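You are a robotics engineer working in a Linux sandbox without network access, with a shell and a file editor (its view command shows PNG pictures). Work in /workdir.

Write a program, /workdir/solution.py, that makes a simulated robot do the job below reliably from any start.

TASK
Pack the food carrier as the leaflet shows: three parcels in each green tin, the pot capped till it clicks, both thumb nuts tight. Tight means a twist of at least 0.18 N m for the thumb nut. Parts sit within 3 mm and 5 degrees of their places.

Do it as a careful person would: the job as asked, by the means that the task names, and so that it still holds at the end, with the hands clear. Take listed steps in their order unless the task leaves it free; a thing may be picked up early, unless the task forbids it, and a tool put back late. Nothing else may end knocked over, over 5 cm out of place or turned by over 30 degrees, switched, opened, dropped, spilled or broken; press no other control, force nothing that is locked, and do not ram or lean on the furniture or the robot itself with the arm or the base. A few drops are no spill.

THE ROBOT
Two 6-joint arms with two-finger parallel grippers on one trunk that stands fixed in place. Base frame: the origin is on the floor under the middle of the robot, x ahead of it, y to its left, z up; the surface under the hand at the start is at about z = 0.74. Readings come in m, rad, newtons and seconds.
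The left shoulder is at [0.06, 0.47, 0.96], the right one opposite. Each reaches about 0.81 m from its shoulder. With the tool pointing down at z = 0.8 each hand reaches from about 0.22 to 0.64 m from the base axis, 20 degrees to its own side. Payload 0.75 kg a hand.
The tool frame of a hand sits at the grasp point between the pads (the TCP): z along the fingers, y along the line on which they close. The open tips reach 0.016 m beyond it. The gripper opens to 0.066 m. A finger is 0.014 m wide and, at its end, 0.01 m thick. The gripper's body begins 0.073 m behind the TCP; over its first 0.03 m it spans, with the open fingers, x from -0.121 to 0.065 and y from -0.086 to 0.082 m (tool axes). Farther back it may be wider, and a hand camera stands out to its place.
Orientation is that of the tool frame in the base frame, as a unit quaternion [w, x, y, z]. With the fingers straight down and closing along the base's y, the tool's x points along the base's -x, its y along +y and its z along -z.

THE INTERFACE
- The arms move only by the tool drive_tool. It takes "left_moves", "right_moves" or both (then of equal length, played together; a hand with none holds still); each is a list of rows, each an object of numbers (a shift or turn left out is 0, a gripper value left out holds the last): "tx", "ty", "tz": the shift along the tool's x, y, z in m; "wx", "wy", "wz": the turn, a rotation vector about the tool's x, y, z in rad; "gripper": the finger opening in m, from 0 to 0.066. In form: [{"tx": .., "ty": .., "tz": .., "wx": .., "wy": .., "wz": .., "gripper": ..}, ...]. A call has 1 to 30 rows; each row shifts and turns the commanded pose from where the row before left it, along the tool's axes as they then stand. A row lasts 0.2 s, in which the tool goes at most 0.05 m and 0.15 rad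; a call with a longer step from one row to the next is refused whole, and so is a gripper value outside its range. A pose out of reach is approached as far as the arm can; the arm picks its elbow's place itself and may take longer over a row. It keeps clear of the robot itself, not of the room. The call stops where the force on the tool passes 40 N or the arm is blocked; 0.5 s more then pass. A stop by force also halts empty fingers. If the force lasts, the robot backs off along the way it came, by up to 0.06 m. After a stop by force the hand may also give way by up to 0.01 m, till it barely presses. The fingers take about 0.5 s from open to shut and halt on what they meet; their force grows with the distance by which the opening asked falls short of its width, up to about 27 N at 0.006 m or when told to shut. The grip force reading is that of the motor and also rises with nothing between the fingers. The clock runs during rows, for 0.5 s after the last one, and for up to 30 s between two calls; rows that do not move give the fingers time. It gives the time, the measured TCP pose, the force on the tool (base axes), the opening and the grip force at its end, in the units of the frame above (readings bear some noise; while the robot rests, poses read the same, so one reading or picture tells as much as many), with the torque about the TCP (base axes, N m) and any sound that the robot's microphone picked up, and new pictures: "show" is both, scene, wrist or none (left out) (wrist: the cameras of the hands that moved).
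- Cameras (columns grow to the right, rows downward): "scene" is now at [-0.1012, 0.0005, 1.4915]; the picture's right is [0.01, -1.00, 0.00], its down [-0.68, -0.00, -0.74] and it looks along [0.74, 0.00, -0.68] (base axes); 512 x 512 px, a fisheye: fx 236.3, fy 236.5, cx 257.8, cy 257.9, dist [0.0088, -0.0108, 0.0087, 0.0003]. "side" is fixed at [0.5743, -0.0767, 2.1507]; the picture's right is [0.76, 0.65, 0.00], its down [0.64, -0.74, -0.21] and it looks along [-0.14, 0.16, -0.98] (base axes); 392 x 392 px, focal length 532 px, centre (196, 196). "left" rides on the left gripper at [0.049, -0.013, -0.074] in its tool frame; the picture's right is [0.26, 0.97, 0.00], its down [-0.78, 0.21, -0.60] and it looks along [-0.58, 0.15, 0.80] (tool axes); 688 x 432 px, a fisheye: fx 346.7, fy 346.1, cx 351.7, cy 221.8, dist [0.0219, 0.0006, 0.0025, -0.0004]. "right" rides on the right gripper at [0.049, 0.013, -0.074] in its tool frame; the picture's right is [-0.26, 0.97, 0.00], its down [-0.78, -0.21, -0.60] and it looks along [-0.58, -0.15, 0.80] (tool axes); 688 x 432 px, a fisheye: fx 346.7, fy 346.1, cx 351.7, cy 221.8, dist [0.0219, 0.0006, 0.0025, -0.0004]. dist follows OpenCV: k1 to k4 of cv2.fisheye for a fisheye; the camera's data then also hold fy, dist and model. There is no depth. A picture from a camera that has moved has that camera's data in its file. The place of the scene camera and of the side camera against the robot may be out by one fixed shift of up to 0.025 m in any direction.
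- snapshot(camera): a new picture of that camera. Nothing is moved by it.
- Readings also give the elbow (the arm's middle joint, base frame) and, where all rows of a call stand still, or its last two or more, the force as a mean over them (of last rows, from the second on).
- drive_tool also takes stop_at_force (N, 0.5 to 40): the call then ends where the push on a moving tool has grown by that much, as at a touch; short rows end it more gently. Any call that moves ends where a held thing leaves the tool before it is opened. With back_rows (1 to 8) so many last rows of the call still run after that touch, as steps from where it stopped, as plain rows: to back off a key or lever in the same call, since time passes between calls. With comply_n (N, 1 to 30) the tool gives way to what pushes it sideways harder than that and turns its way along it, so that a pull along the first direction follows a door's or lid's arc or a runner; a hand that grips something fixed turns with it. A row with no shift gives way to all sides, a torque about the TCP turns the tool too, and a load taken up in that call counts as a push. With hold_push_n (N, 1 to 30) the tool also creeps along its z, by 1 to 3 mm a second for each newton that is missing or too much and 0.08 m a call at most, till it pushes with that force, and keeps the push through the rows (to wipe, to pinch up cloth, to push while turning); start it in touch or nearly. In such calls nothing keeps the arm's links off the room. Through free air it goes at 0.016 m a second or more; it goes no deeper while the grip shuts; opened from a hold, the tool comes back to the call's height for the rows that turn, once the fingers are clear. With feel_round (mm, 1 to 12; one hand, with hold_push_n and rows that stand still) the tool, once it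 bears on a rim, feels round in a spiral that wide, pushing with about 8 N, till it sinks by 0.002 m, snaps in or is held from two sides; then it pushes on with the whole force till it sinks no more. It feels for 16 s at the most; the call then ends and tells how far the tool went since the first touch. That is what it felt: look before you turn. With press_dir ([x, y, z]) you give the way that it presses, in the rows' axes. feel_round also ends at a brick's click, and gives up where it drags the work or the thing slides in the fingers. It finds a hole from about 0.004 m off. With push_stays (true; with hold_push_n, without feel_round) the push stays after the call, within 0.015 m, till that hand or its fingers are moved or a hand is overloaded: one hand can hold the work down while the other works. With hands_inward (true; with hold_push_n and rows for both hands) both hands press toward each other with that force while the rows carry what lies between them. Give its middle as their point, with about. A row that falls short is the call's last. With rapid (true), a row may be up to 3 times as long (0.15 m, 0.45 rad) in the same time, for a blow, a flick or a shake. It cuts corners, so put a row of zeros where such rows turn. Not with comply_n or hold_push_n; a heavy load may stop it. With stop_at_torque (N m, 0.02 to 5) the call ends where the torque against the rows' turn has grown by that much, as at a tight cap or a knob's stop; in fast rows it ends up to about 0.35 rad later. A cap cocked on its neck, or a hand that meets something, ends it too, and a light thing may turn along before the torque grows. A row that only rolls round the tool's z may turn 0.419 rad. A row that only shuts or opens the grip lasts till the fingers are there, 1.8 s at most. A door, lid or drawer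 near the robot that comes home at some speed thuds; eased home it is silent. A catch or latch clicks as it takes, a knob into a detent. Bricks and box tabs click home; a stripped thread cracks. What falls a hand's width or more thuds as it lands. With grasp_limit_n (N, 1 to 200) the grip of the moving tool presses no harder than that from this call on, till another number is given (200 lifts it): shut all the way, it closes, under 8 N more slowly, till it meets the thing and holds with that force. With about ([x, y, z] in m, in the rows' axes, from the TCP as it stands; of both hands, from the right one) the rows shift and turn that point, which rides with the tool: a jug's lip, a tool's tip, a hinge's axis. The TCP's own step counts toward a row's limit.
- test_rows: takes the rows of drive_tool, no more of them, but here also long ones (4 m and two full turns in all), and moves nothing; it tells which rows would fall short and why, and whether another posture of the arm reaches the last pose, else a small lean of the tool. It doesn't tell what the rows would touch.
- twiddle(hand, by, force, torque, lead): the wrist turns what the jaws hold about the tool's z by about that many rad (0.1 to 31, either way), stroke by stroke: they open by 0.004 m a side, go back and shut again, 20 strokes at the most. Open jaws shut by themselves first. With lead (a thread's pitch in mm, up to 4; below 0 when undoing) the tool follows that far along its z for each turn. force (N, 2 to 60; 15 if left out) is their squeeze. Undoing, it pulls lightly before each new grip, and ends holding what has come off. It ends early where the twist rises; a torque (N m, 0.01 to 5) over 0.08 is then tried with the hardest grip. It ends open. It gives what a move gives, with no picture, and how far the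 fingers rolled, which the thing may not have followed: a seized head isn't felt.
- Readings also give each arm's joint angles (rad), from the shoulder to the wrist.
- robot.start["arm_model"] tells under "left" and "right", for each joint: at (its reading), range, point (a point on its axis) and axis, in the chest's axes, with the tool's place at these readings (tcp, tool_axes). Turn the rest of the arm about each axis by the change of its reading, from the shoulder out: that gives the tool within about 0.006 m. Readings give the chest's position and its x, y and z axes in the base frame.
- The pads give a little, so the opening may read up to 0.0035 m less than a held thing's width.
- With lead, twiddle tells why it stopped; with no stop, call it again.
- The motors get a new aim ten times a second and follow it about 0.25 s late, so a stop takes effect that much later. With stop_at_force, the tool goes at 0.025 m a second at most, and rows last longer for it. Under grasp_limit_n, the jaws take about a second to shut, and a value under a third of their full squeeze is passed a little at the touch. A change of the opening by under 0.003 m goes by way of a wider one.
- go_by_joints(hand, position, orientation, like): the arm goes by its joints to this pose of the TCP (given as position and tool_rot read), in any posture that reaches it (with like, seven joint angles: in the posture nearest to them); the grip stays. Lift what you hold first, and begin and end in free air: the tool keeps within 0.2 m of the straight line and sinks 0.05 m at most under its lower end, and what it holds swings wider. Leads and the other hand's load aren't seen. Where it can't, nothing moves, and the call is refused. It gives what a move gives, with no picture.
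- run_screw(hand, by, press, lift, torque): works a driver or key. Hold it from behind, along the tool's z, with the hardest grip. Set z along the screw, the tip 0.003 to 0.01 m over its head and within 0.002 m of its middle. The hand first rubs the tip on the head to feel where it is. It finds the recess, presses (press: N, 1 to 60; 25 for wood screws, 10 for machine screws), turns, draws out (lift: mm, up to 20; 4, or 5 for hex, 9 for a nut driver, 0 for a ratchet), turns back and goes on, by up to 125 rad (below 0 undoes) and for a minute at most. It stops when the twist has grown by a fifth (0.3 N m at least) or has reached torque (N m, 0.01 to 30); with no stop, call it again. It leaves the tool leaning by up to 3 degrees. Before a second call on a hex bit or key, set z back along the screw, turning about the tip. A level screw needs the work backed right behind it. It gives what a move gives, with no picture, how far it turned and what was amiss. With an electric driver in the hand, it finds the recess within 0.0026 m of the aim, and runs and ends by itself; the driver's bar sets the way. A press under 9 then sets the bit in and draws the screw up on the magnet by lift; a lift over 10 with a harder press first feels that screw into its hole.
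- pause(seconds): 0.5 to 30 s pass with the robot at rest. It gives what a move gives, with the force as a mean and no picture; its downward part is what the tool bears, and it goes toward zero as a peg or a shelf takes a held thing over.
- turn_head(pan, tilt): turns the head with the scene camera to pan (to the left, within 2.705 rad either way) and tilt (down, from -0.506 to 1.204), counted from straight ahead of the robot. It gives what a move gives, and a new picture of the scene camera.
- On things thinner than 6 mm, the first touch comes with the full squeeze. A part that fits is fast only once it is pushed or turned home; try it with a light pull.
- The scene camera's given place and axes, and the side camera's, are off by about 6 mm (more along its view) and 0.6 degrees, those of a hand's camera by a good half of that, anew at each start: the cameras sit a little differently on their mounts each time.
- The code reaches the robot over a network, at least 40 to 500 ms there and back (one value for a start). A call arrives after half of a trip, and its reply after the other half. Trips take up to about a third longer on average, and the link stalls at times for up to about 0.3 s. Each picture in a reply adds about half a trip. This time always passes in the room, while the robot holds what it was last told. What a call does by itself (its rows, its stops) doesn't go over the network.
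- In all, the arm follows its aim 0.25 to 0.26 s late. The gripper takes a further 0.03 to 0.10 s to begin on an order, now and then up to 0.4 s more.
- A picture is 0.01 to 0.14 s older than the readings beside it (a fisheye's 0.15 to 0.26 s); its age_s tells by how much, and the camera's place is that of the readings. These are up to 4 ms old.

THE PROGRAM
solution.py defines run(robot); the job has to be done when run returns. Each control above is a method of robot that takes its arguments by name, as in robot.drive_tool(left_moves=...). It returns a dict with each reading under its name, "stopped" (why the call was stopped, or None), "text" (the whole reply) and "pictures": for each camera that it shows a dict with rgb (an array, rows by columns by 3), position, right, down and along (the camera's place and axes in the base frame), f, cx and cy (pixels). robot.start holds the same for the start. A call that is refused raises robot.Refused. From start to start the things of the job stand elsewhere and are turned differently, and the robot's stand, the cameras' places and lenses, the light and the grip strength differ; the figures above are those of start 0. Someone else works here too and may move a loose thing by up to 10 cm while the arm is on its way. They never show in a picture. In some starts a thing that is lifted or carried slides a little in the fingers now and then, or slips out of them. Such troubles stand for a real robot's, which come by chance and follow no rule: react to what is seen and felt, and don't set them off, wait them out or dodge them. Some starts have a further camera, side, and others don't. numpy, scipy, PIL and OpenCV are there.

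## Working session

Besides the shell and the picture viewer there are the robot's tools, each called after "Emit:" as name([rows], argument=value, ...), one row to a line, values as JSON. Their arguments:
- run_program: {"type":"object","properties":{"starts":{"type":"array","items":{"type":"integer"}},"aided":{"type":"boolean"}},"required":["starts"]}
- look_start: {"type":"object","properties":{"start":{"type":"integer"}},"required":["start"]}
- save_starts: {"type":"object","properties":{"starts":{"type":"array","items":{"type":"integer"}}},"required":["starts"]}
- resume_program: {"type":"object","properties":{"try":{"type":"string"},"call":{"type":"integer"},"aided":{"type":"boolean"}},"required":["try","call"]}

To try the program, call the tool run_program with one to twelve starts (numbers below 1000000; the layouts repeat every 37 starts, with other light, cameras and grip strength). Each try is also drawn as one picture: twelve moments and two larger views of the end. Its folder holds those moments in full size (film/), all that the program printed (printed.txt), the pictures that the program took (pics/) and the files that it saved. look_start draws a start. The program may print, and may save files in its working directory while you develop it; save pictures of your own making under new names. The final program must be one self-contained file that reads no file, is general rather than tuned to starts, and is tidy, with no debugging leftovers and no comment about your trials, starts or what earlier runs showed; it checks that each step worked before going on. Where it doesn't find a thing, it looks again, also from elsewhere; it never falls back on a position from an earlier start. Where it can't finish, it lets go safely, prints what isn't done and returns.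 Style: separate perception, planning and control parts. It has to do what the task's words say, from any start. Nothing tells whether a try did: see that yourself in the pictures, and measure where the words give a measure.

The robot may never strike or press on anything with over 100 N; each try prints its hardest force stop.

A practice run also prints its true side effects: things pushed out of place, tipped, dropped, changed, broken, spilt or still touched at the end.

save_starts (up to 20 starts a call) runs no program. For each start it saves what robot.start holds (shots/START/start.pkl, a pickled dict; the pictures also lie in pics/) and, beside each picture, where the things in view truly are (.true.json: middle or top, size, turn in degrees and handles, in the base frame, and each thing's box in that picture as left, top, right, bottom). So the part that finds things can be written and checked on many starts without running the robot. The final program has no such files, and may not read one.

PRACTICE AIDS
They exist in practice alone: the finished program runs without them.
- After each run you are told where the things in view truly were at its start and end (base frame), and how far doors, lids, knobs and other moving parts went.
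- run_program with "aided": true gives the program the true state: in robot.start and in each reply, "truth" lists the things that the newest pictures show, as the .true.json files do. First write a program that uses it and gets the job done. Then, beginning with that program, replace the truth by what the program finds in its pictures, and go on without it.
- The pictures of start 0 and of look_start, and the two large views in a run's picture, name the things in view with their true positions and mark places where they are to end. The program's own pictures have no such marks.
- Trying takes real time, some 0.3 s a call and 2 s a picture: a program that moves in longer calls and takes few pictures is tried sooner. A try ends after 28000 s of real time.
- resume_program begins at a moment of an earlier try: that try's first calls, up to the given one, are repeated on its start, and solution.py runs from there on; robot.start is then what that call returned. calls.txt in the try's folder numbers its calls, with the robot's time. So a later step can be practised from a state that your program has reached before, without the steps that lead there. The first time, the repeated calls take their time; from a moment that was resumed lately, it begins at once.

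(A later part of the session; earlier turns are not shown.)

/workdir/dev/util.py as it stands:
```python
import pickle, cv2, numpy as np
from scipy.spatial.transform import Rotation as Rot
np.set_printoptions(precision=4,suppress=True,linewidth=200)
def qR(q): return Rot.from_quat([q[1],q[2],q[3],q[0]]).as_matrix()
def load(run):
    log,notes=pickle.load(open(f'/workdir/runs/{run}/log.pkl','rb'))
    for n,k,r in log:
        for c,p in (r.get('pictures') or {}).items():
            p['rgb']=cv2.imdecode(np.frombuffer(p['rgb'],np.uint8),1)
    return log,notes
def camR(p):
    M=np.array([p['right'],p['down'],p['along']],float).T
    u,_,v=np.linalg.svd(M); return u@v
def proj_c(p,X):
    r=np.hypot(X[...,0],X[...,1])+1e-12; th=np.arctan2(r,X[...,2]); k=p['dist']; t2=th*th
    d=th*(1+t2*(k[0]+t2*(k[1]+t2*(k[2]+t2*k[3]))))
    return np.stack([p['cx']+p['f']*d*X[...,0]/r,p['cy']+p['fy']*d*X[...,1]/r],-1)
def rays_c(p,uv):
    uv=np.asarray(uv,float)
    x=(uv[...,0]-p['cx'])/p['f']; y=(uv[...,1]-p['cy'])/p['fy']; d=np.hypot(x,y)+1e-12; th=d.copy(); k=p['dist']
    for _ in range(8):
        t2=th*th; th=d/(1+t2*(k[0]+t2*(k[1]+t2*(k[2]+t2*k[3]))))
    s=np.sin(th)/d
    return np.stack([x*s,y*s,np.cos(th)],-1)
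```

Emit:
run_program(starts=[0,1,2])

```text
start 0: the program ran to its end; ended at 65 s after 48 calls; force stops 0; side effects: none; picture: runs/007_start0/film.png
truly, at the start (base frame, m): carrier frame middle [0.296, 0.281, 0.809], turned -85.0 degrees; ribbed tin middle [0.272, 0.543, 0.759], turned -92.0 degrees; steamed leaf parcel middle [0.254, 0.042, 0.753], turned -117.0 degrees; steamed leaf parcel middle [0.344, 0.043, 0.753], turned 21.0 degrees; steamed leaf parcel middle [0.514, -0.208, 0.749], turned 55.0 degrees; ribbed tin middle [0.51, 0.54, 0.759], turned -168.0 degrees; steamed leaf parcel middle [0.433, -0.254, 0.749], turned -77.0 degrees; steamed leaf parcel middle [0.262, -0.232, 0.749], turned -134.0 degrees; steamed leaf parcel middle [0.523, -0.105, 0.749], turned 131.0 degrees; sauce tin middle [0.464, 0.313, 0.759], turned -90.0 degrees; chilli paste pot middle [0.617, -0.115, 0.753], turned -65.0 degrees; carrier lid middle [0.486, 0.075, 0.762], turned -90.0 degrees; pot cap middle [0.315, -0.14, 0.745], turned -17.0 degrees; thumb nut middle [0.412, -0.138, 0.748], turned 94.0 degrees; thumb nut middle [0.442, -0.092, 0.748], turned -108.0 degrees; parcel tray middle [0.293, 0.043, 0.745], turned -95.0 degrees
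truly, at the end (base frame, m): carrier frame middle [0.296, 0.281, 0.809], turned -85.0 degrees; ribbed tin middle [0.272, 0.543, 0.759], turned -92.0 degrees; steamed leaf parcel middle [0.254, 0.042, 0.753], turned -117.0 degrees; steamed leaf parcel middle [0.344, 0.043, 0.753], turned 21.0 degrees; steamed leaf parcel middle [0.514, -0.208, 0.749], turned 55.0 degrees; ribbed tin middle [0.51, 0.54, 0.759], turned -168.0 degrees; steamed leaf parcel middle [0.433, -0.254, 0.749], turned -77.0 degrees; steamed leaf parcel middle [0.262, -0.232, 0.749], turned -134.0 degrees; steamed leaf parcel middle [0.523, -0.105, 0.749], turned 131.0 degrees; sauce tin middle [0.464, 0.313, 0.759], turned -90.0 degrees; chilli paste pot middle [0.617, -0.115, 0.753], turned -65.0 degrees; carrier lid middle [0.486, 0.075, 0.762], turned -90.0 degrees; pot cap middle [0.315, -0.14, 0.745], turned -17.0 degrees; thumb nut middle [0.412, -0.138, 0.748], turned 94.0 degrees; thumb nut middle [0.442, -0.092, 0.748], turned -108.0 degrees; press cradle middle [0.3, -0.39, 0.748], turned -90.0 degrees
n.2   pos [  -1.2    0.6  -18.1] err [  -1.2    0.6   -1.5] rerr [   8.0    8.0    4.0] [1.0, -0.1, 2.4] 40.9 None
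down.2   pos [  -1.2    0.6  -18.3] err [  -1.2    0.6   -1.5] rerr [   8.0   10.0    4.0] [2.0, -1.5, 2.9] 41.8 None
down.2   pos [  -0.9    0.4  -19.0] err [  -0.9    0.4   -2.0] rerr [   6.0    6.0    4.0] [1.1, -0.3, 3.6] 42.6 None
down.2   pos [  -1.0    0.5  -19.1] err [  -1.0    0.5   -1.9] rerr [   6.0    6.0    4.0] [0.1, 0.7, 2.6] 43.5 None
down.2   pos [  -1.0    0.5  -19.2] err [  -1.0    0.5   -1.8] rerr [   6.0    6.0    4.0] [-0.3, 1.6, 3.4] 44.4 None
down.2   pos [  -1.1    0.5  -19.3] err [  -1.1    0.5   -1.7] rerr [   6.0    8.0    4.0] [-0.1, 0.8, 2.3] 45.2 None
x.5      pos [  -1.1    0.6  -19.5] err [  -1.6    0.6   -1.9] rerr [   8.0    8.0    4.0] [-2.0, 1.0, 2.7] 46.1 None
x.5      pos [  -1.0    0.7  -19.5] err [  -2.0    0.7   -1.9] rerr [   8.0    8.0    4.0] [-1.8, 1.9, 2.4] 46.9 None
x.5      pos [  -1.0    0.7  -19.6] err [  -2.5    0.7   -2.0] rerr [   8.0    8.0    4.0] [-1.9, 2.0, 4.1] 47.8 None
x.5      pos [  -1.1    0.7  -20.2] err [  -3.1    0.7   -2.6] rerr [  10.0   10.0    4.0] [-4.1, 1.9, 1.9] 48.7 None
x.5      pos [  -0.7    0.5  -21.8] err [  -3.2    0.5   -4.2] rerr [  12.0   14.0    4.0] [-5.8, 3.5, 1.5] 49.5 None
x.5      pos [  -0.6    0.4  -21.7] err [  -3.6    0.4   -4.1] rerr [  12.0   14.0    4.0] [-4.4, 2.8, 1.3] 50.4 None
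x.5      pos [   0.1    1.5  -21.8] err [  -3.4    1.5   -4.2] rerr [  12.0   14.0    4.0] [-5.4, 3.2, -0.6] 51.3 None
x.5      pos [   0.4    1.3  -22.1] err [  -3.6    1.3   -4.5] rerr [  12.0   12.0    4.0] [-4.6, 3.8, 1.2] 52.1 None
x.5      pos [   0.5    1.3  -22.1] err [  -4.0    1.3   -4.5] rerr [  12.0   12.0    4.0] [-5.1, 2.8, 1.1] 53.0 None
x.5      pos [   1.1    1.5  -22.8] err [  -3.9    1.5   -5.2] rerr [  12.0   14.0    4.0] [-6.1, 3.6, -1.4] 53.9 None
sof      pos [   0.5   -0.1  -20.5] err [   0.5   -0.1   -0.5] rerr [   6.0    6.0    4.0] [1.6, -1.1, 5.4] 56.1 None
sof      pos [  -1.8    1.4  -20.9] err [  -1.8    1.4   -0.9] rerr [   8.0    8.0    4.0] [1.6, -2.6, 5.0] 58.3 None
sof      pos [  -0.9    0.5  -20.9] err [  -0.9    0.5   -0.9] rerr [   4.0    6.0    4.0] [0.4, -1.0, 5.5] 60.6 None
sof      pos [  -0.7    0.9  -21.2] err [  -0.7    0.9   -1.2] rerr [   4.0    6.0    4.0] [-0.5, -2.0, 4.8] 62.9 None
sof      pos [  -0.6    0.7  -21.6] err [  -0.6    0.7   -1.6] rerr [   4.0    6.0    4.0] [1.7, -0.6, 5.6] 65.1 None
wall 9993.199157714844

start 1: the program ran to its end; ended at 70 s after 48 calls; force stops 0; side effects: none; picture: runs/007_start1/film.png
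truly, at the start (base frame, m): carrier frame middle [0.27, 0.296, 0.809], turned -98.0 degrees; ribbed tin middle [0.274, 0.513, 0.759], turned -99.0 degrees; steamed leaf parcel middle [0.226, 0.088, 0.753], turned -84.0 degrees; steamed leaf parcel middle [0.286, 0.091, 0.753], turned -91.0 degrees; steamed leaf parcel middle [0.335, 0.073, 0.753], turned -88.0 degrees; ribbed tin middle [0.479, 0.567, 0.759], turned -14.0 degrees; steamed leaf parcel middle [0.231, -0.006, 0.753], turned -90.0 degrees; steamed leaf parcel middle [0.291, -0.002, 0.753], turned -83.0 degrees; steamed leaf parcel middle [0.569, -0.091, 0.749], turned -132.0 degrees; sauce tin middle [0.442, 0.334, 0.759], turned -89.0 degrees; chilli paste pot middle [0.354, -0.235, 0.753], turned 172.0 degrees; carrier lid middle [0.479, 0.059, 0.762], turned -90.0 degrees; pot cap middle [0.317, -0.147, 0.745], turned -98.0 degrees; thumb nut middle [0.444, -0.081, 0.748], turned -121.0 degrees; thumb nut middle [0.518, -0.171, 0.748], turned -75.0 degrees; parcel tray middle [0.288, 0.045, 0.745], turned -87.0 degrees
truly, at the end (base frame, m): carrier frame middle [0.27, 0.296, 0.809], turned -98.0 degrees; ribbed tin middle [0.274, 0.513, 0.759], turned -99.0 degrees; steamed leaf parcel middle [0.226, 0.088, 0.753], turned -84.0 degrees; steamed leaf parcel middle [0.286, 0.091, 0.753], turned -91.0 degrees; steamed leaf parcel middle [0.335, 0.073, 0.753], turned -88.0 degrees; ribbed tin middle [0.479, 0.567, 0.759], turned -14.0 degrees; steamed leaf parcel middle [0.231, -0.006, 0.753], turned -90.0 degrees; steamed leaf parcel middle [0.291, -0.002, 0.753], turned -83.0 degrees; steamed leaf parcel middle [0.569, -0.091, 0.749], turned -132.0 degrees; sauce tin middle [0.442, 0.334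, 0.759], turned -89.0 degrees; chilli paste pot middle [0.354, -0.235, 0.753], turned 172.0 degrees; carrier lid middle [0.479, 0.059, 0.762], turned -90.0 degrees; pot cap middle [0.317, -0.147, 0.745], turned -98.0 degrees; thumb nut middle [0.444, -0.081, 0.748], turned -121.0 degrees; thumb nut middle [0.518, -0.171, 0.748], turned -75.0 degrees; press cradle middle [0.3, -0.39, 0.748], turned -90.0 degrees
wn.2   pos [  -0.6    0.5  -18.4] err [  -0.6    0.5   -1.8] rerr [   4.0    6.0    0.0] [0.5, -1.7, 3.9] 43.4 None
down.2   pos [  -0.7    0.5  -18.6] err [  -0.7    0.5   -1.8] rerr [   6.0    6.0    0.0] [-1.3, 1.8, 1.6] 44.4 None
down.2   pos [  -0.8    0.6  -18.7] err [  -0.8    0.6   -1.7] rerr [   6.0    6.0    0.0] [-0.4, 0.4, 1.1] 45.4 None
down.2   pos [  -0.8    0.6  -18.8] err [  -0.8    0.6   -1.6] rerr [   6.0    6.0    0.0] [-0.3, 0.2, 2.1] 46.4 None
down.2   pos [  -1.0    0.5  -19.0] err [  -1.0    0.5   -1.6] rerr [   6.0    8.0    0.0] [-0.8, 0.3, 2.4] 47.3 None
down.2   pos [  -1.0    0.6  -19.1] err [  -1.0    0.6   -1.5] rerr [   6.0    8.0    0.0] [0.2, 0.1, 3.2] 48.2 None
x.5      pos [  -1.1    0.6  -19.2] err [  -1.6    0.6   -1.6] rerr [   6.0    8.0    0.0] [0.2, 0.5, 3.7] 49.2 None
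x.5      pos [  -0.9    0.3  -19.8] err [  -1.9    0.3   -2.2] rerr [   6.0    8.0    0.0] [0.2, 1.4, 4.1] 50.2 None
x.5      pos [  -0.9    0.2  -20.8] err [  -2.4    0.2   -3.2] rerr [   6.0   10.0    0.0] [-4.5, 2.4, 2.0] 51.1 None
x.5      pos [  -0.8    0.2  -20.8] err [  -2.8    0.2   -3.2] rerr [   6.0   10.0    0.0] [-2.7, 1.6, 1.3] 52.0 None
x.5      pos [  -0.8    0.3  -21.3] err [  -3.3    0.3   -3.7] rerr [   8.0   12.0    0.0] [-4.8, 3.3, 1.1] 53.0 None
x.5      pos [  -0.7    0.2  -21.2] err [  -3.7    0.2   -3.6] rerr [   8.0   12.0    0.0] [-4.5, 4.1, -0.2] 53.9 None
x.5      pos [  -0.5    0.4  -21.8] err [  -4.0    0.4   -4.2] rerr [   8.0   14.0   -2.0] [-5.3, 5.1, -1.5] 54.9 None
x.5      pos [   0.4    0.9  -21.8] err [  -3.6    0.9   -4.2] rerr [   8.0   14.0    0.0] [-4.2, 3.6, -0.5] 55.9 None
x.5      pos [   0.7    1.1  -22.0] err [  -3.8    1.1   -4.4] rerr [   8.0   14.0    0.0] [-6.7, 4.2, -3.2] 56.8 None
x.5      pos [   1.2    1.2  -22.8] err [  -3.8    1.2   -5.2] rerr [  10.0   16.0    0.0] [-7.4, 5.8, -1.5] 57.8 None
sof      pos [  -0.4   -1.0  -18.8] err [  -0.4   -1.0    1.2] rerr [   4.0    4.0   -2.0] [0.9, -0.8, 4.9] 60.1 None
sof      pos [   1.2   -1.1  -19.2] err [   1.2   -1.1    0.8] rerr [   4.0    4.0   -2.0] [-0.3, -1.0, 5.1] 62.5 None
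sof      pos [   0.7    0.4  -18.4] err [   0.7    0.4    1.6] rerr [   4.0    4.0   -2.0] [1.3, -0.4, 5.2] 64.8 None
sof      pos [  -0.7    1.3  -20.5] err [  -0.7    1.3   -0.5] rerr [   4.0    4.0    0.0] [1.3, -0.6, 5.4] 67.2 None
sof      pos [  -0.9    0.4  -20.8] err [  -0.9    0.4   -0.8] rerr [   4.0    4.0   -2.0] [0.9, -0.5, 5.1] 69.6 None
wall 9995.8469684124

start 2: the program ran to its end; ended at 62 s after 48 calls; force stops 0; side effects: none; picture: runs/007_start2/film.png
truly, at the start (base frame, m): carrier frame middle [0.384, 0.146, 0.809], turned -94.0 degrees; ribbed tin middle [0.396, 0.463, 0.759], turned -93.0 degrees; steamed leaf parcel middle [0.339, -0.023, 0.753], turned -87.0 degrees; steamed leaf parcel middle [0.323, -0.237, 0.749], turned -67.0 degrees; steamed leaf parcel middle [0.408, -0.025, 0.753], turned -17.0 degrees; ribbed tin middle [0.608, 0.484, 0.759], turned 110.0 degrees; steamed leaf parcel middle [0.339, -0.117, 0.753], turned -93.0 degrees; steamed leaf parcel middle [0.395, -0.098, 0.753], turned -74.0 degrees; steamed leaf parcel middle [0.666, -0.173, 0.749], turned -49.0 degrees; sauce tin middle [0.559, 0.183, 0.759], turned 86.0 degrees; chilli paste pot middle [0.504, -0.348, 0.753], turned 112.0 degrees; carrier lid middle [0.586, -0.025, 0.762], turned -90.0 degrees; pot cap middle [0.423, -0.245, 0.745], turned -64.0 degrees; thumb nut middle [0.569, -0.177, 0.748], turned -85.0 degrees; thumb nut middle [0.339, -0.362, 0.748], turned -35.0 degrees; parcel tray middle [0.399, -0.07, 0.745], turned -90.0 degrees
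truly, at the end (base frame, m): carrier frame middle [0.384, 0.146, 0.809], turned -94.0 degrees; ribbed tin middle [0.396, 0.463, 0.759], turned -93.0 degrees; steamed leaf parcel middle [0.339, -0.023, 0.753], turned -87.0 degrees; steamed leaf parcel middle [0.323, -0.237, 0.749], turned -67.0 degrees; steamed leaf parcel middle [0.408, -0.025, 0.753], turned -17.0 degrees; ribbed tin middle [0.608, 0.484, 0.759], turned 110.0 degrees; steamed leaf parcel middle [0.339, -0.117, 0.753], turned -93.0 degrees; steamed leaf parcel middle [0.395, -0.098, 0.753], turned -74.0 degrees; steamed leaf parcel middle [0.666, -0.173, 0.749], turned -49.0 degrees; sauce tin middle [0.559, 0.183, 0.759], turned 86.0 degrees; chilli paste pot middle [0.504, -0.348, 0.753], turned 112.0 degrees; carrier lid middle [0.586, -0.025, 0.762], turned -90.0 degrees; pot cap middle [0.423, -0.245, 0.745], turned -64.0 degrees; thumb nut middle [0.569, -0.177, 0.748], turned -85.0 degrees; thumb nut middle [0.339, -0.362, 0.748], turned -35.0 degrees; press cradle middle [0.4, -0.49, 0.748], turned -90.0 degrees
own.2   pos [  -1.0    0.8  -17.2] err [  -1.0    0.8   -0.6] rerr [   4.0    6.0   -2.0] [0.7, 0.2, 3.5] 38.6 None
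down.2   pos [  -0.8    0.8  -17.8] err [  -0.8    0.8   -1.0] rerr [   4.0    6.0   -2.0] [0.6, -0.2, 4.9] 39.4 None
down.2   pos [  -0.9    0.9  -18.0] err [  -0.9    0.9   -1.0] rerr [   4.0    6.0   -2.0] [1.3, -0.1, 4.7] 40.2 None
down.2   pos [  -1.0    0.9  -18.2] err [  -1.0    0.9   -1.0] rerr [   6.0    8.0   -2.0] [1.1, -0.5, 4.3] 41.0 None
down.2   pos [  -1.1    1.4  -19.0] err [  -1.1    1.4   -1.6] rerr [   6.0    8.0   -2.0] [-1.0, 1.1, 3.4] 41.8 None
down.2   pos [  -1.0    1.2  -19.3] err [  -1.0    1.2   -1.7] rerr [   6.0    8.0   -2.0] [-0.5, -0.1, 4.2] 42.6 None
x.5      pos [  -1.0    1.2  -19.4] err [  -1.5    1.2   -1.8] rerr [   6.0    8.0   -2.0] [0.0, 0.5, 2.5] 43.4 None
x.5      pos [  -1.0    1.3  -19.5] err [  -2.0    1.3   -1.9] rerr [   6.0    8.0   -2.0] [-1.7, 1.4, 2.7] 44.2 None
x.5      pos [  -1.2    1.0  -19.8] err [  -2.7    1.0   -2.2] rerr [   6.0    8.0   -2.0] [-2.3, 1.8, 2.2] 45.0 None
x.5      pos [  -1.2    1.0  -19.9] err [  -3.2    1.0   -2.3] rerr [   6.0    8.0   -2.0] [-2.0, 1.6, 1.7] 45.8 None
x.5      pos [  -0.8    1.4  -20.1] err [  -3.3    1.4   -2.5] rerr [   6.0   10.0   -2.0] [-4.5, 2.2, -0.6] 46.6 None
x.5      pos [  -0.1    1.8  -20.4] err [  -3.1    1.8   -2.8] rerr [   6.0   10.0   -2.0] [-4.3, 2.9, 1.3] 47.4 None
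x.5      pos [  -0.2    1.8  -21.5] err [  -3.7    1.8   -3.9] rerr [   8.0   12.0   -2.0] [-5.2, 3.7, -1.3] 48.2 None
x.5      pos [  -0.1    1.7  -21.5] err [  -4.1    1.7   -3.9] rerr [   8.0   12.0   -2.0] [-4.9, 3.4, 0.0] 49.0 None
x.5      pos [   0.5    1.5  -22.0] err [  -4.0    1.5   -4.4] rerr [  10.0   14.0   -2.0] [-7.3, 4.2, -2.3] 49.8 None
x.5      pos [   0.6    1.5  -21.9] err [  -4.4    1.5   -4.3] rerr [  10.0   14.0   -2.0] [-6.4, 4.9, -2.0] 50.6 None
sof      pos [  -0.3    1.1  -20.2] err [  -0.3    1.1   -0.2] rerr [   4.0    6.0   -2.0] [0.6, 0.1, 5.5] 52.7 None
sof      pos [  -1.3    1.9  -19.9] err [  -1.3    1.9    0.1] rerr [   4.0    6.0   -2.0] [0.3, 0.0, 3.9] 54.9 None
sof      pos [  -1.5    1.5  -20.8] err [  -1.5    1.5   -0.8] rerr [   4.0    6.0   -2.0] [0.6, -0.9, 3.8] 57.1 None
sof      pos [  -0.4    0.9  -21.4] err [  -0.4    0.9   -1.4] rerr [   4.0    6.0   -2.0] [1.2, -0.6, 4.2] 59.3 None
sof      pos [  -0.1    0.7  -21.4] err [  -0.1    0.7   -1.4] rerr [   4.0    6.0   -2.0] [1.3, 1.0, 5.2] 61.5 None
wall 9991.432429790497
```

```bash
cd /workdir; for d in $(ls -d runs/* | tail -3); do grep wall $d/printed.txt; done;  cat $(ls -d runs/* | tail -3 | head -1)/printed.txt | cut -c1-230
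```

```text
wall 9942.83418250084
wall 9993.199157714844
wall 9944.118605136871
wall 9995.8469684124
wall 9943.549970388412
wall 9991.432429790497
wall 9942.83418250084
right cmd [   0.3   -0.4    1.0] err mm [   0.9    0.2    0.9] deg [   0.5    0.5   -0.3] F [8.0, 2.3, 3.8] w 0.066 stop None t 2.4
zero     pos [  -0.2    0.8   -6.3] err [  -0.2    0.8   -6.3] rerr [  18.0   22.0    2.0] [8.8, -6.8, 1.8] 4.8 None
zero     pos [  -0.3    0.8   -6.4] err [  -0.3    0.8   -6.4] rerr [  18.0   22.0    2.0] [8.3, -5.5, 1.0] 5.7 None
zero     pos [  -0.4    0.9   -6.4] err [  -0.4    0.9   -6.4] rerr [  18.0   22.0    2.0] [7.3, -6.4, -0.1] 6.6 None
zero10   pos [  -0.6    1.0   -6.4] err [  -0.6    1.0   -6.4] rerr [  18.0   22.0    2.0] [7.1, -5.3, 1.4] 9.2 None
updown   pos [  -0.8    1.0   -0.4] err [  -0.8    1.0   -0.4] rerr [   6.0    8.0    2.0] [0.2, 0.2, 5.5] 10.7 None
updown   pos [  -0.5    0.3   -0.6] err [  -0.5    0.3   -0.6] rerr [   6.0    8.0    4.0] [1.4, -0.7, 5.4] 12.2 None
updown   pos [  -1.3    0.1    0.2] err [  -1.3    0.1    0.2] rerr [   6.0    8.0    4.0] [0.8, -0.6, 4.9] 13.6 None
updown   pos [  -1.8    0.0   -1.4] err [  -1.8    0.0   -1.4] rerr [   6.0    6.0    4.0] [0.3, -0.7, 5.3] 15.1 None
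updown   pos [  -1.4   -0.1   -0.4] err [  -1.4   -0.1   -0.4] rerr [   6.0    8.0    4.0] [0.8, -0.2, 5.1] 16.6 None
updown   pos [  -0.8   -0.1   -0.3] err [  -0.8   -0.1   -0.3] rerr [   6.0    8.0    4.0] [0.3, -1.2, 4.8] 18.0 None
updslow  pos [  -0.4    0.1   -0.5] err [  -0.4    0.1   -0.5] rerr [   6.0    6.0    4.0] [-0.1, -1.4, 5.1] 20.7 None
updslow  pos [  -0.8    0.6   -1.0] err [  -0.8    0.6   -1.0] rerr [   6.0    8.0    4.0] [0.7, 0.4, 4.5] 23.4 None
updslow  pos [   0.0   -0.1   -1.2] err [   0.0   -0.1   -1.2] rerr [   6.0    6.0    4.0] [1.1, -1.0, 5.5] 26.0 None
updslow  pos [  -0.4    0.4   -1.6] err [  -0.4    0.4   -1.6] rerr [   6.0    6.0    4.0] [1.6, -1.8, 4.2] 28.7 None
updslow  pos [  -0.3    0.8   -0.8] err [  -0.3    0.8   -0.8] rerr [   6.0    6.0    4.0] [0.9, -0.8, 5.4] 31.4 None
down2    pos [  -0.6    0.7   -2.3] err [  -0.6    0.7   -0.3] rerr [   6.0    6.0    4.0] [1.6, 0.3, 5.4] 32.2 None
down2    pos [  -0.3    0.4   -4.3] err [  -0.3    0.4   -0.3] rerr [   6.0    6.0    4.0] [0.5, 0.2, 5.3] 33.1 None
down2    pos [  -1.1    0.6   -6.3] err [  -1.1    0.6   -0.3] rerr [   6.0    6.0    4.0] [0.0, 0.0, 5.0] 34.0 None
down2    pos [  -0.5    0.4   -9.5] err [  -0.5    0.4   -1.5] rerr [   6.0    6.0    4.0] [1.3, -0.4, 4.4] 34.8 None
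down2    pos [  -0.2    0.0  -10.6] err [  -0.2    0.0   -0.6] rerr [   6.0    6.0    4.0] [1.1, -0.4, 5.7] 35.7 None
down2    pos [  -0.7    0.3  -13.3] err [  -0.7    0.3   -1.3] rerr [   6.0    6.0    4.0] [1.7, -0.4, 4.7] 36.6 None
down2    pos [  -0.5    0.3  -14.3] err [  -0.5    0.3   -0.3] rerr [   6.0    6.0    4.0] [0.8, -0.7, 4.9] 37.4 None
down2    pos [  -0.4    0.3  -16.4] err [  -0.4    0.3   -0.4] rerr [   6.0    6.0    4.0] [0.7, 0.3, 5.3] 38.3 None
down.2   pos [  -1.0    0.5  -17.9] err [  -1.0    0.5   -1.7] rerr [   8.0    8.0    4.0] [3.0, -1.5, 4.8] 39.2 None
down.2   pos [  -1.1    0.5  -18.0] err [  -1.1    0.5   -1.6] rerr [   8.0    8.0    4.0] [1.8, 0.0, 3.8] 40.0 None
down.2   pos [  -1.2    0.6  -18.1] err [  -1.2    0.6   -1.5] rerr [   8.0    8.0    4.0] [1.0, -0.1, 2.4] 40.9 None
down.2   pos [  -1.2    0.6  -18.3] err [  -1.2    0.6   -1.5] rerr [   8.0   10.0    4.0] [2.0, -1.5, 2.9] 41.8 None
down.2   pos [  -0.9    0.4  -19.0] err [  -0.9    0.4   -2.0] rerr [   6.0    6.0    4.0] [1.1, -0.3, 3.6] 42.6 None
down.2   pos [  -1.0    0.5  -19.1] err [  -1.0    0.5   -1.9] rerr [   6.0    6.0    4.0] [0.1, 0.7, 2.6] 43.5 None
down.2   pos [  -1.0    0.5  -19.2] err [  -1.0    0.5   -1.8] rerr [   6.0    6.0    4.0] [-0.3, 1.6, 3.4] 44.4 None
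down.2   pos [  -1.1    0.5  -19.3] err [  -1.1    0.5   -1.7] rerr [   6.0    8.0    4.0] [-0.1, 0.8, 2.3] 45.2 None
x.5      pos [  -1.1    0.6  -19.5] err [  -1.6    0.6   -1.9] rerr [   8.0    8.0    4.0] [-2.0, 1.0, 2.7] 46.1 None
x.5      pos [  -1.0    0.7  -19.5] err [  -2.0    0.7   -1.9] rerr [   8.0    8.0    4.0] [-1.8, 1.9, 2.4] 46.9 None
x.5      pos [  -1.0    0.7  -19.6] err [  -2.5    0.7   -2.0] rerr [   8.0    8.0    4.0] [-1.9, 2.0, 4.1] 47.8 None
x.5      pos [  -1.1    0.7  -20.2] err [  -3.1    0.7   -2.6] rerr [  10.0   10.0    4.0] [-4.1, 1.9, 1.9] 48.7 None
x.5      pos [  -0.7    0.5  -21.8] err [  -3.2    0.5   -4.2] rerr [  12.0   14.0    4.0] [-5.8, 3.5, 1.5] 49.5 None
x.5      pos [  -0.6    0.4  -21.7] err [  -3.6    0.4   -4.1] rerr [  12.0   14.0    4.0] [-4.4, 2.8, 1.3] 50.4 None
x.5      pos [   0.1    1.5  -21.8] err [  -3.4    1.5   -4.2] rerr [  12.0   14.0    4.0] [-5.4, 3.2, -0.6] 51.3 None
x.5      pos [   0.4    1.3  -22.1] err [  -3.6    1.3   -4.5] rerr [  12.0   12.0    4.0] [-4.6, 3.8, 1.2] 52.1 None
x.5      pos [   0.5    1.3  -22.1] err [  -4.0    1.3   -4.5] rerr [  12.0   12.0    4.0] [-5.1, 2.8, 1.1] 53.0 None
x.5      pos [   1.1    1.5  -22.8] err [  -3.9    1.5   -5.2] rerr [  12.0   14.0    4.0] [-6.1, 3.6, -1.4] 53.9 None
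sof      pos [   0.5   -0.1  -20.5] err [   0.5   -0.1   -0.5] rerr [   6.0    6.0    4.0] [1.6, -1.1, 5.4] 56.1 None
sof      pos [  -1.8    1.4  -20.9] err [  -1.8    1.4   -0.9] rerr [   8.0    8.0    4.0] [1.6, -2.6, 5.0] 58.3 None
sof      pos [  -0.9    0.5  -20.9] err [  -0.9    0.5   -0.9] rerr [   4.0    6.0    4.0] [0.4, -1.0, 5.5] 60.6 None
sof      pos [  -0.7    0.9  -21.2] err [  -0.7    0.9   -1.2] rerr [   4.0    6.0    4.0] [-0.5, -2.0, 4.8] 62.9 None
sof      pos [  -0.6    0.7  -21.6] err [  -0.6    0.7   -1.6] rerr [   4.0    6.0    4.0] [1.7, -0.6, 5.6] 65.1 None
wall 9993.199157714844
```

```bash
cd /workdir; python3 - <<'E'
import sys; sys.path.insert(0,'dev')
from util import *
out=[]
for h in ('left','right'):
    acc=np.zeros((432*2,688*2,3),np.uint8)+255
    for s in range(40):
        st=pickle.load(open(f'shots/{s}/start.pkl','rb'))
        im=cv2.resize(st['pictures'][h]['rgb'],None,fx=2,fy=2)
        m=(im.max(2)<55).astype(np.uint8)
        cs,_=cv2.findContours(m,cv2.RETR_LIST,cv2.CHAIN_APPROX_NONE)
        col=tuple(int(c) for c in np.random.default_rng(s).integers(0,220,3))
        if s<12: cv2.drawContours(acc,[c for c in cs if len(c)>300],-1,col,1)
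    out.append(acc)
cv2.imwrite('v/a.png',np.vstack(out))
E
```

```text
(no output)
```

View /workdir/v/a.png

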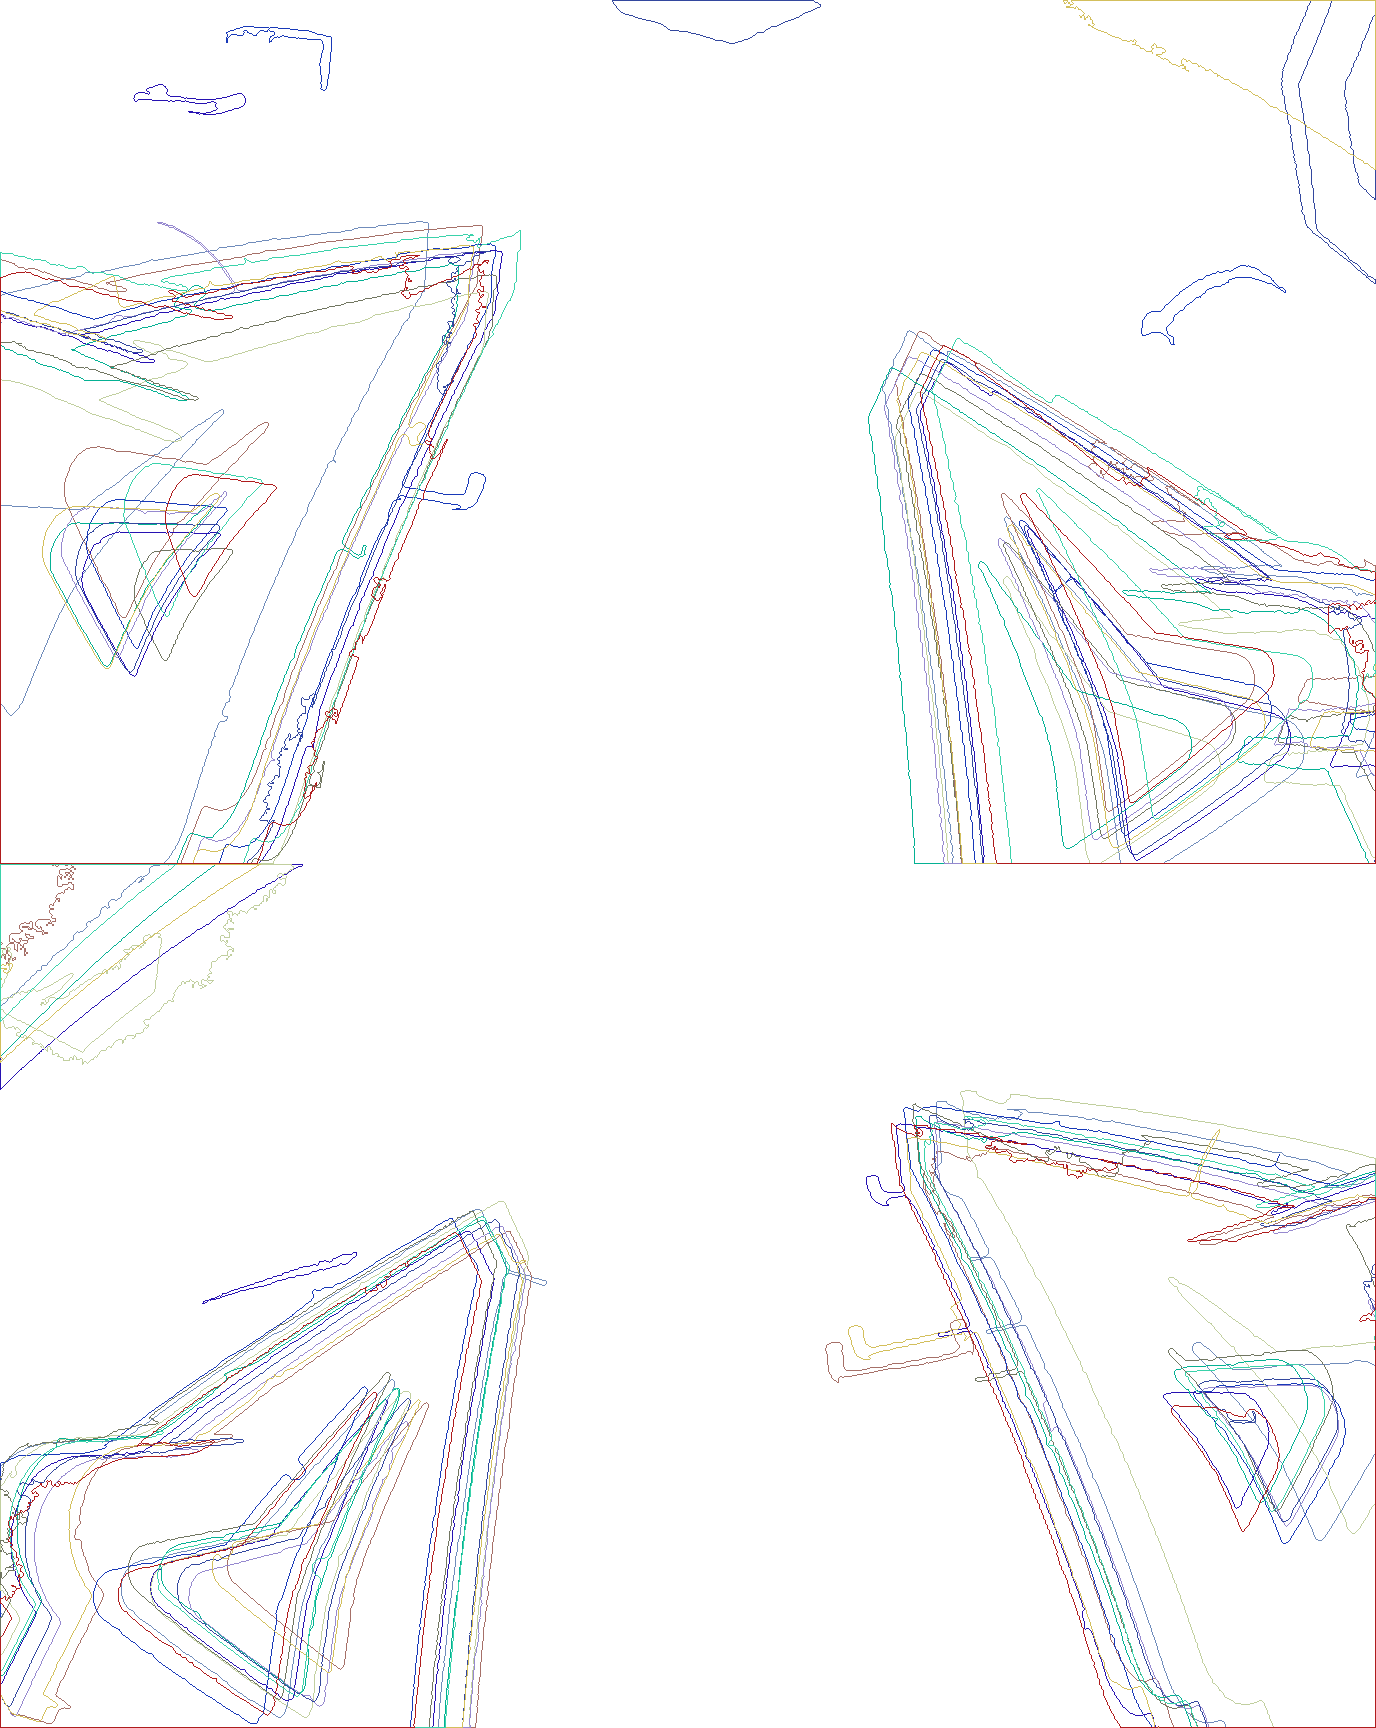

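```bash
cd /workdir; cat > dev/fing.py <<'E'
import sys; sys.path.insert(0,'/workdir/dev')
from util import *
from scipy.optimize import least_squares
from scipy.ndimage import map_coordinates
def mount(h):
    s=1 if h=='left' else -1
    al=np.array([-0.5765,s*0.153,0.8027]);al/=np.linalg.norm(al); r=np.array([s*0.2565,0.9665,0]); r-=al*(al@r); r/=np.linalg.norm(r)
    return np.array([r,np.cross(al,r),al]).T,np.array([0.0486,-s*0.013,-0.0747])
# model: per finger, tip corners A(+x),B(-x) ; points up the near edge C and far edge D ; y measured outward from the pad
M0=np.array([[0.005,0.0,0.016],[-0.005,0.0,0.016],[0.016,0.009,-0.012],[-0.013,0.0,-0.030]])
def segs(M,w):
    out=[]
    for s in (-1,1):
        P=M*[1,s,1]+[0,s*w/2,0]
        for a,b in ((0,1),(2,0),(1,3)):
            t=np.linspace(0.15,0.85,8)[:,None] if a==0 else np.linspace(0.08,0.92,10)[:,None]
            out.append((P[a]+(P[b]-P[a])*t,P[b]-P[a],s))
    X=np.vstack([o[0] for o in out]); T=np.vstack([np.tile(o[1]/np.linalg.norm(o[1]),(len(o[0]),1)) for o in out]); S=np.concatenate([[o[2]]*len(o[0]) for o in out])
    return X,T,S
def pr(v,X,x):
    R,t=mount(v['h']); R=Rot.from_rotvec(x[3:]).as_matrix()@R
    return proj_c(v['p'],(X-t-x[:3])@R)
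def meas(v,M,x,L):
    X,T,S=segs(M,v['w']); uv=pr(v,X,x); d=pr(v,X+T*1e-4,x)-uv; d/=np.linalg.norm(d,axis=1)[:,None]; n=np.c_[d[:,1],-d[:,0]]*S[:,None]
    s=np.arange(-L,L+.01,.25); pts=uv[:,None]+n[:,None]*s[None,:,None]
    pf=map_coordinates(v['g'],[pts[...,1],pts[...,0]],order=1,mode='nearest')
    g=(pf[:,8:]-pf[:,:-8])*(pf[:,:-8]<75)/(pf[:,:-8]+30); k=g.argmax(1)
    off=np.zeros(len(k))
    for i in range(len(k)):
        a,b=max(0,k[i]-6),k[i]+14; seg=pf[i,a:b]; dd=np.clip(np.diff(seg),0,None)**2; off[i]=((s[a:b][:-1]+.125)*dd).sum()/(dd.sum()+1e-9)
    return uv+n*off[:,None],n,(g.max(1)>0.35)*1.0
def fit(v,M,x,Ls):
    for L in Ls:
        v['m']=meas(v,M,x,L)
        x=least_squares(lambda x:res(v,M,x),x,loss='cauchy',f_scale=max(1,L/5),x_scale=1e-3).x
    return x
def res(v,M,x):
    q,n,w=v['m']; return np.r_[((pr(v,segs(M,v['w'])[0],x)-q)*n).sum(1)*w*2,x/np.array([.003]*3+[.005]*3)]
if __name__=='__main__':
    V=[]
    for s in range(40):
        st=pickle.load(open(f'shots/{s}/start.pkl','rb'))
        for h in ('left','right'): V.append(dict(h=h,p=st['pictures'][h],w=st[h+'_grip_width'],g=st['pictures'][h]['rgb'].max(2).astype(float)))
    M=M0.copy()
    xs=[fit(v,M,np.zeros(6),(40,30,20,10)) for v in V]
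    for it in range(5):
        def allres(z):
            M=z[:12].reshape(4,3); return np.concatenate([res(v,M,z[12+6*i:18+6*i]) for i,v in enumerate(V)]+[(M-M0).ravel()*[100,100,100,100,100,100,30,30,3000,30,30,3000]])
        from scipy.sparse import lil_matrix
        n=len(res(V[0],M,xs[0])); S=lil_matrix((n*len(V)+12,12+6*len(V))); S[:,:12]=1
        for i in range(len(V)): S[i*n:(i+1)*n,12+6*i:18+6*i]=1
        z=least_squares(allres,np.r_[M.ravel(),np.ravel(xs)],jac_sparsity=S,loss='soft_l1',x_scale=1e-3,max_nfev=25).x
        M=z[:12].reshape(4,3); xs=[fit(v,M,x if it else np.zeros(6),(6,4) if it else (40,30,20,10,5)) for v,x in zip(V,z[12:].reshape(-1,6))]
        print(M*1e3, np.median([np.median(np.abs(res(v,M,x)))/2 for v,x in zip(V,xs)]))
    xs=np.array(xs); print('mean',xs[0::2].mean(0)*1e3,xs[1::2].mean(0)*1e3,'sd',xs.std(0)*1e3); print(xs[:8]*1e3)
    ims=[]
    for v,x in list(zip(V,xs))[:4]:
        im=cv2.resize(v['p']['rgb'][...,::-1],None,fx=2,fy=2)
        for u in pr(v,segs(M,v['w'])[0],x): cv2.circle(im,tuple(int(a) for a in u*2+.5),2,(0,0,255),-1)
        ims.append(im[150:650,200:1200])
    cv2.imwrite('v/a.png',np.vstack([np.hstack(ims[:2]),np.hstack(ims[2:])]))
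E
time python3 dev/fing.py
```

```text
[[ 28.1463 -11.4095 -27.6247]
 [ 21.5086 -12.2487 -29.979 ]
 [ 26.129  -10.6353 -24.2029]
 [ 19.3113 -10.0123 -40.17  ]] 0.031747737284383806
[[ 24.8441  -6.4953 -20.2084]
 [ 18.4718  -8.4141 -27.3274]
 [ 24.6639  -6.1531 -18.0693]
 [ 17.0928  -6.1185 -30.4693]] 0.0
[[ 22.0341  -2.5426 -10.5835]
 [ 15.9437  -7.3298 -23.9738]
 [ 22.0576  -3.7281 -11.8122]
 [ 12.9674  -2.5804 -31.3773]] 0.0
[[ 27.5401 -13.1547 -30.9213]
 [ 16.6021  -8.2932 -29.2422]
 [ 24.9294   2.472  -11.8473]
 [ 17.5138  -8.7636 -30.1494]] 0.0
[[ 17.3656  -9.939  -23.7427]
 [ 11.5127  -3.8061 -31.2211]
 [ 28.3045   9.0599 -12.0235]
 [ 10.4452  -3.2017 -29.9955]] 0.0
mean [-0.0887  0.8293 -0.3392 -0.0638  0.1247  0.267 ] [-0.0143 -0.2287 -0.0088  0.0073  0.1452 -0.0681] sd [1.1533 1.744  1.8516 0.3766 0.2804 1.6378]
[[ 0.9241  0.7127  0.0092 -0.2153  0.1708  0.0311]
 [-0.      0.      0.      0.      0.      0.    ]
 [-0.     -0.      0.      0.     -0.      0.    ]
 [ 1.9026 -4.7964  0.0657 -1.1714  0.9951  2.1197]
 [-4.3545  4.4132  8.5138 -1.5032  1.0333 14.0675]
 [-1.1009  1.1508  0.0782 -0.0871 -0.0577 -0.3001]
 [ 0.0126  0.0117 -0.001  -0.0955  0.1105  0.1603]
 [-1.3904 -0.9242 -0.4667 -0.667   0.5309  0.793 ]]
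real	3m41.666s
user	3m31.978s
sys	0m7.894s
```

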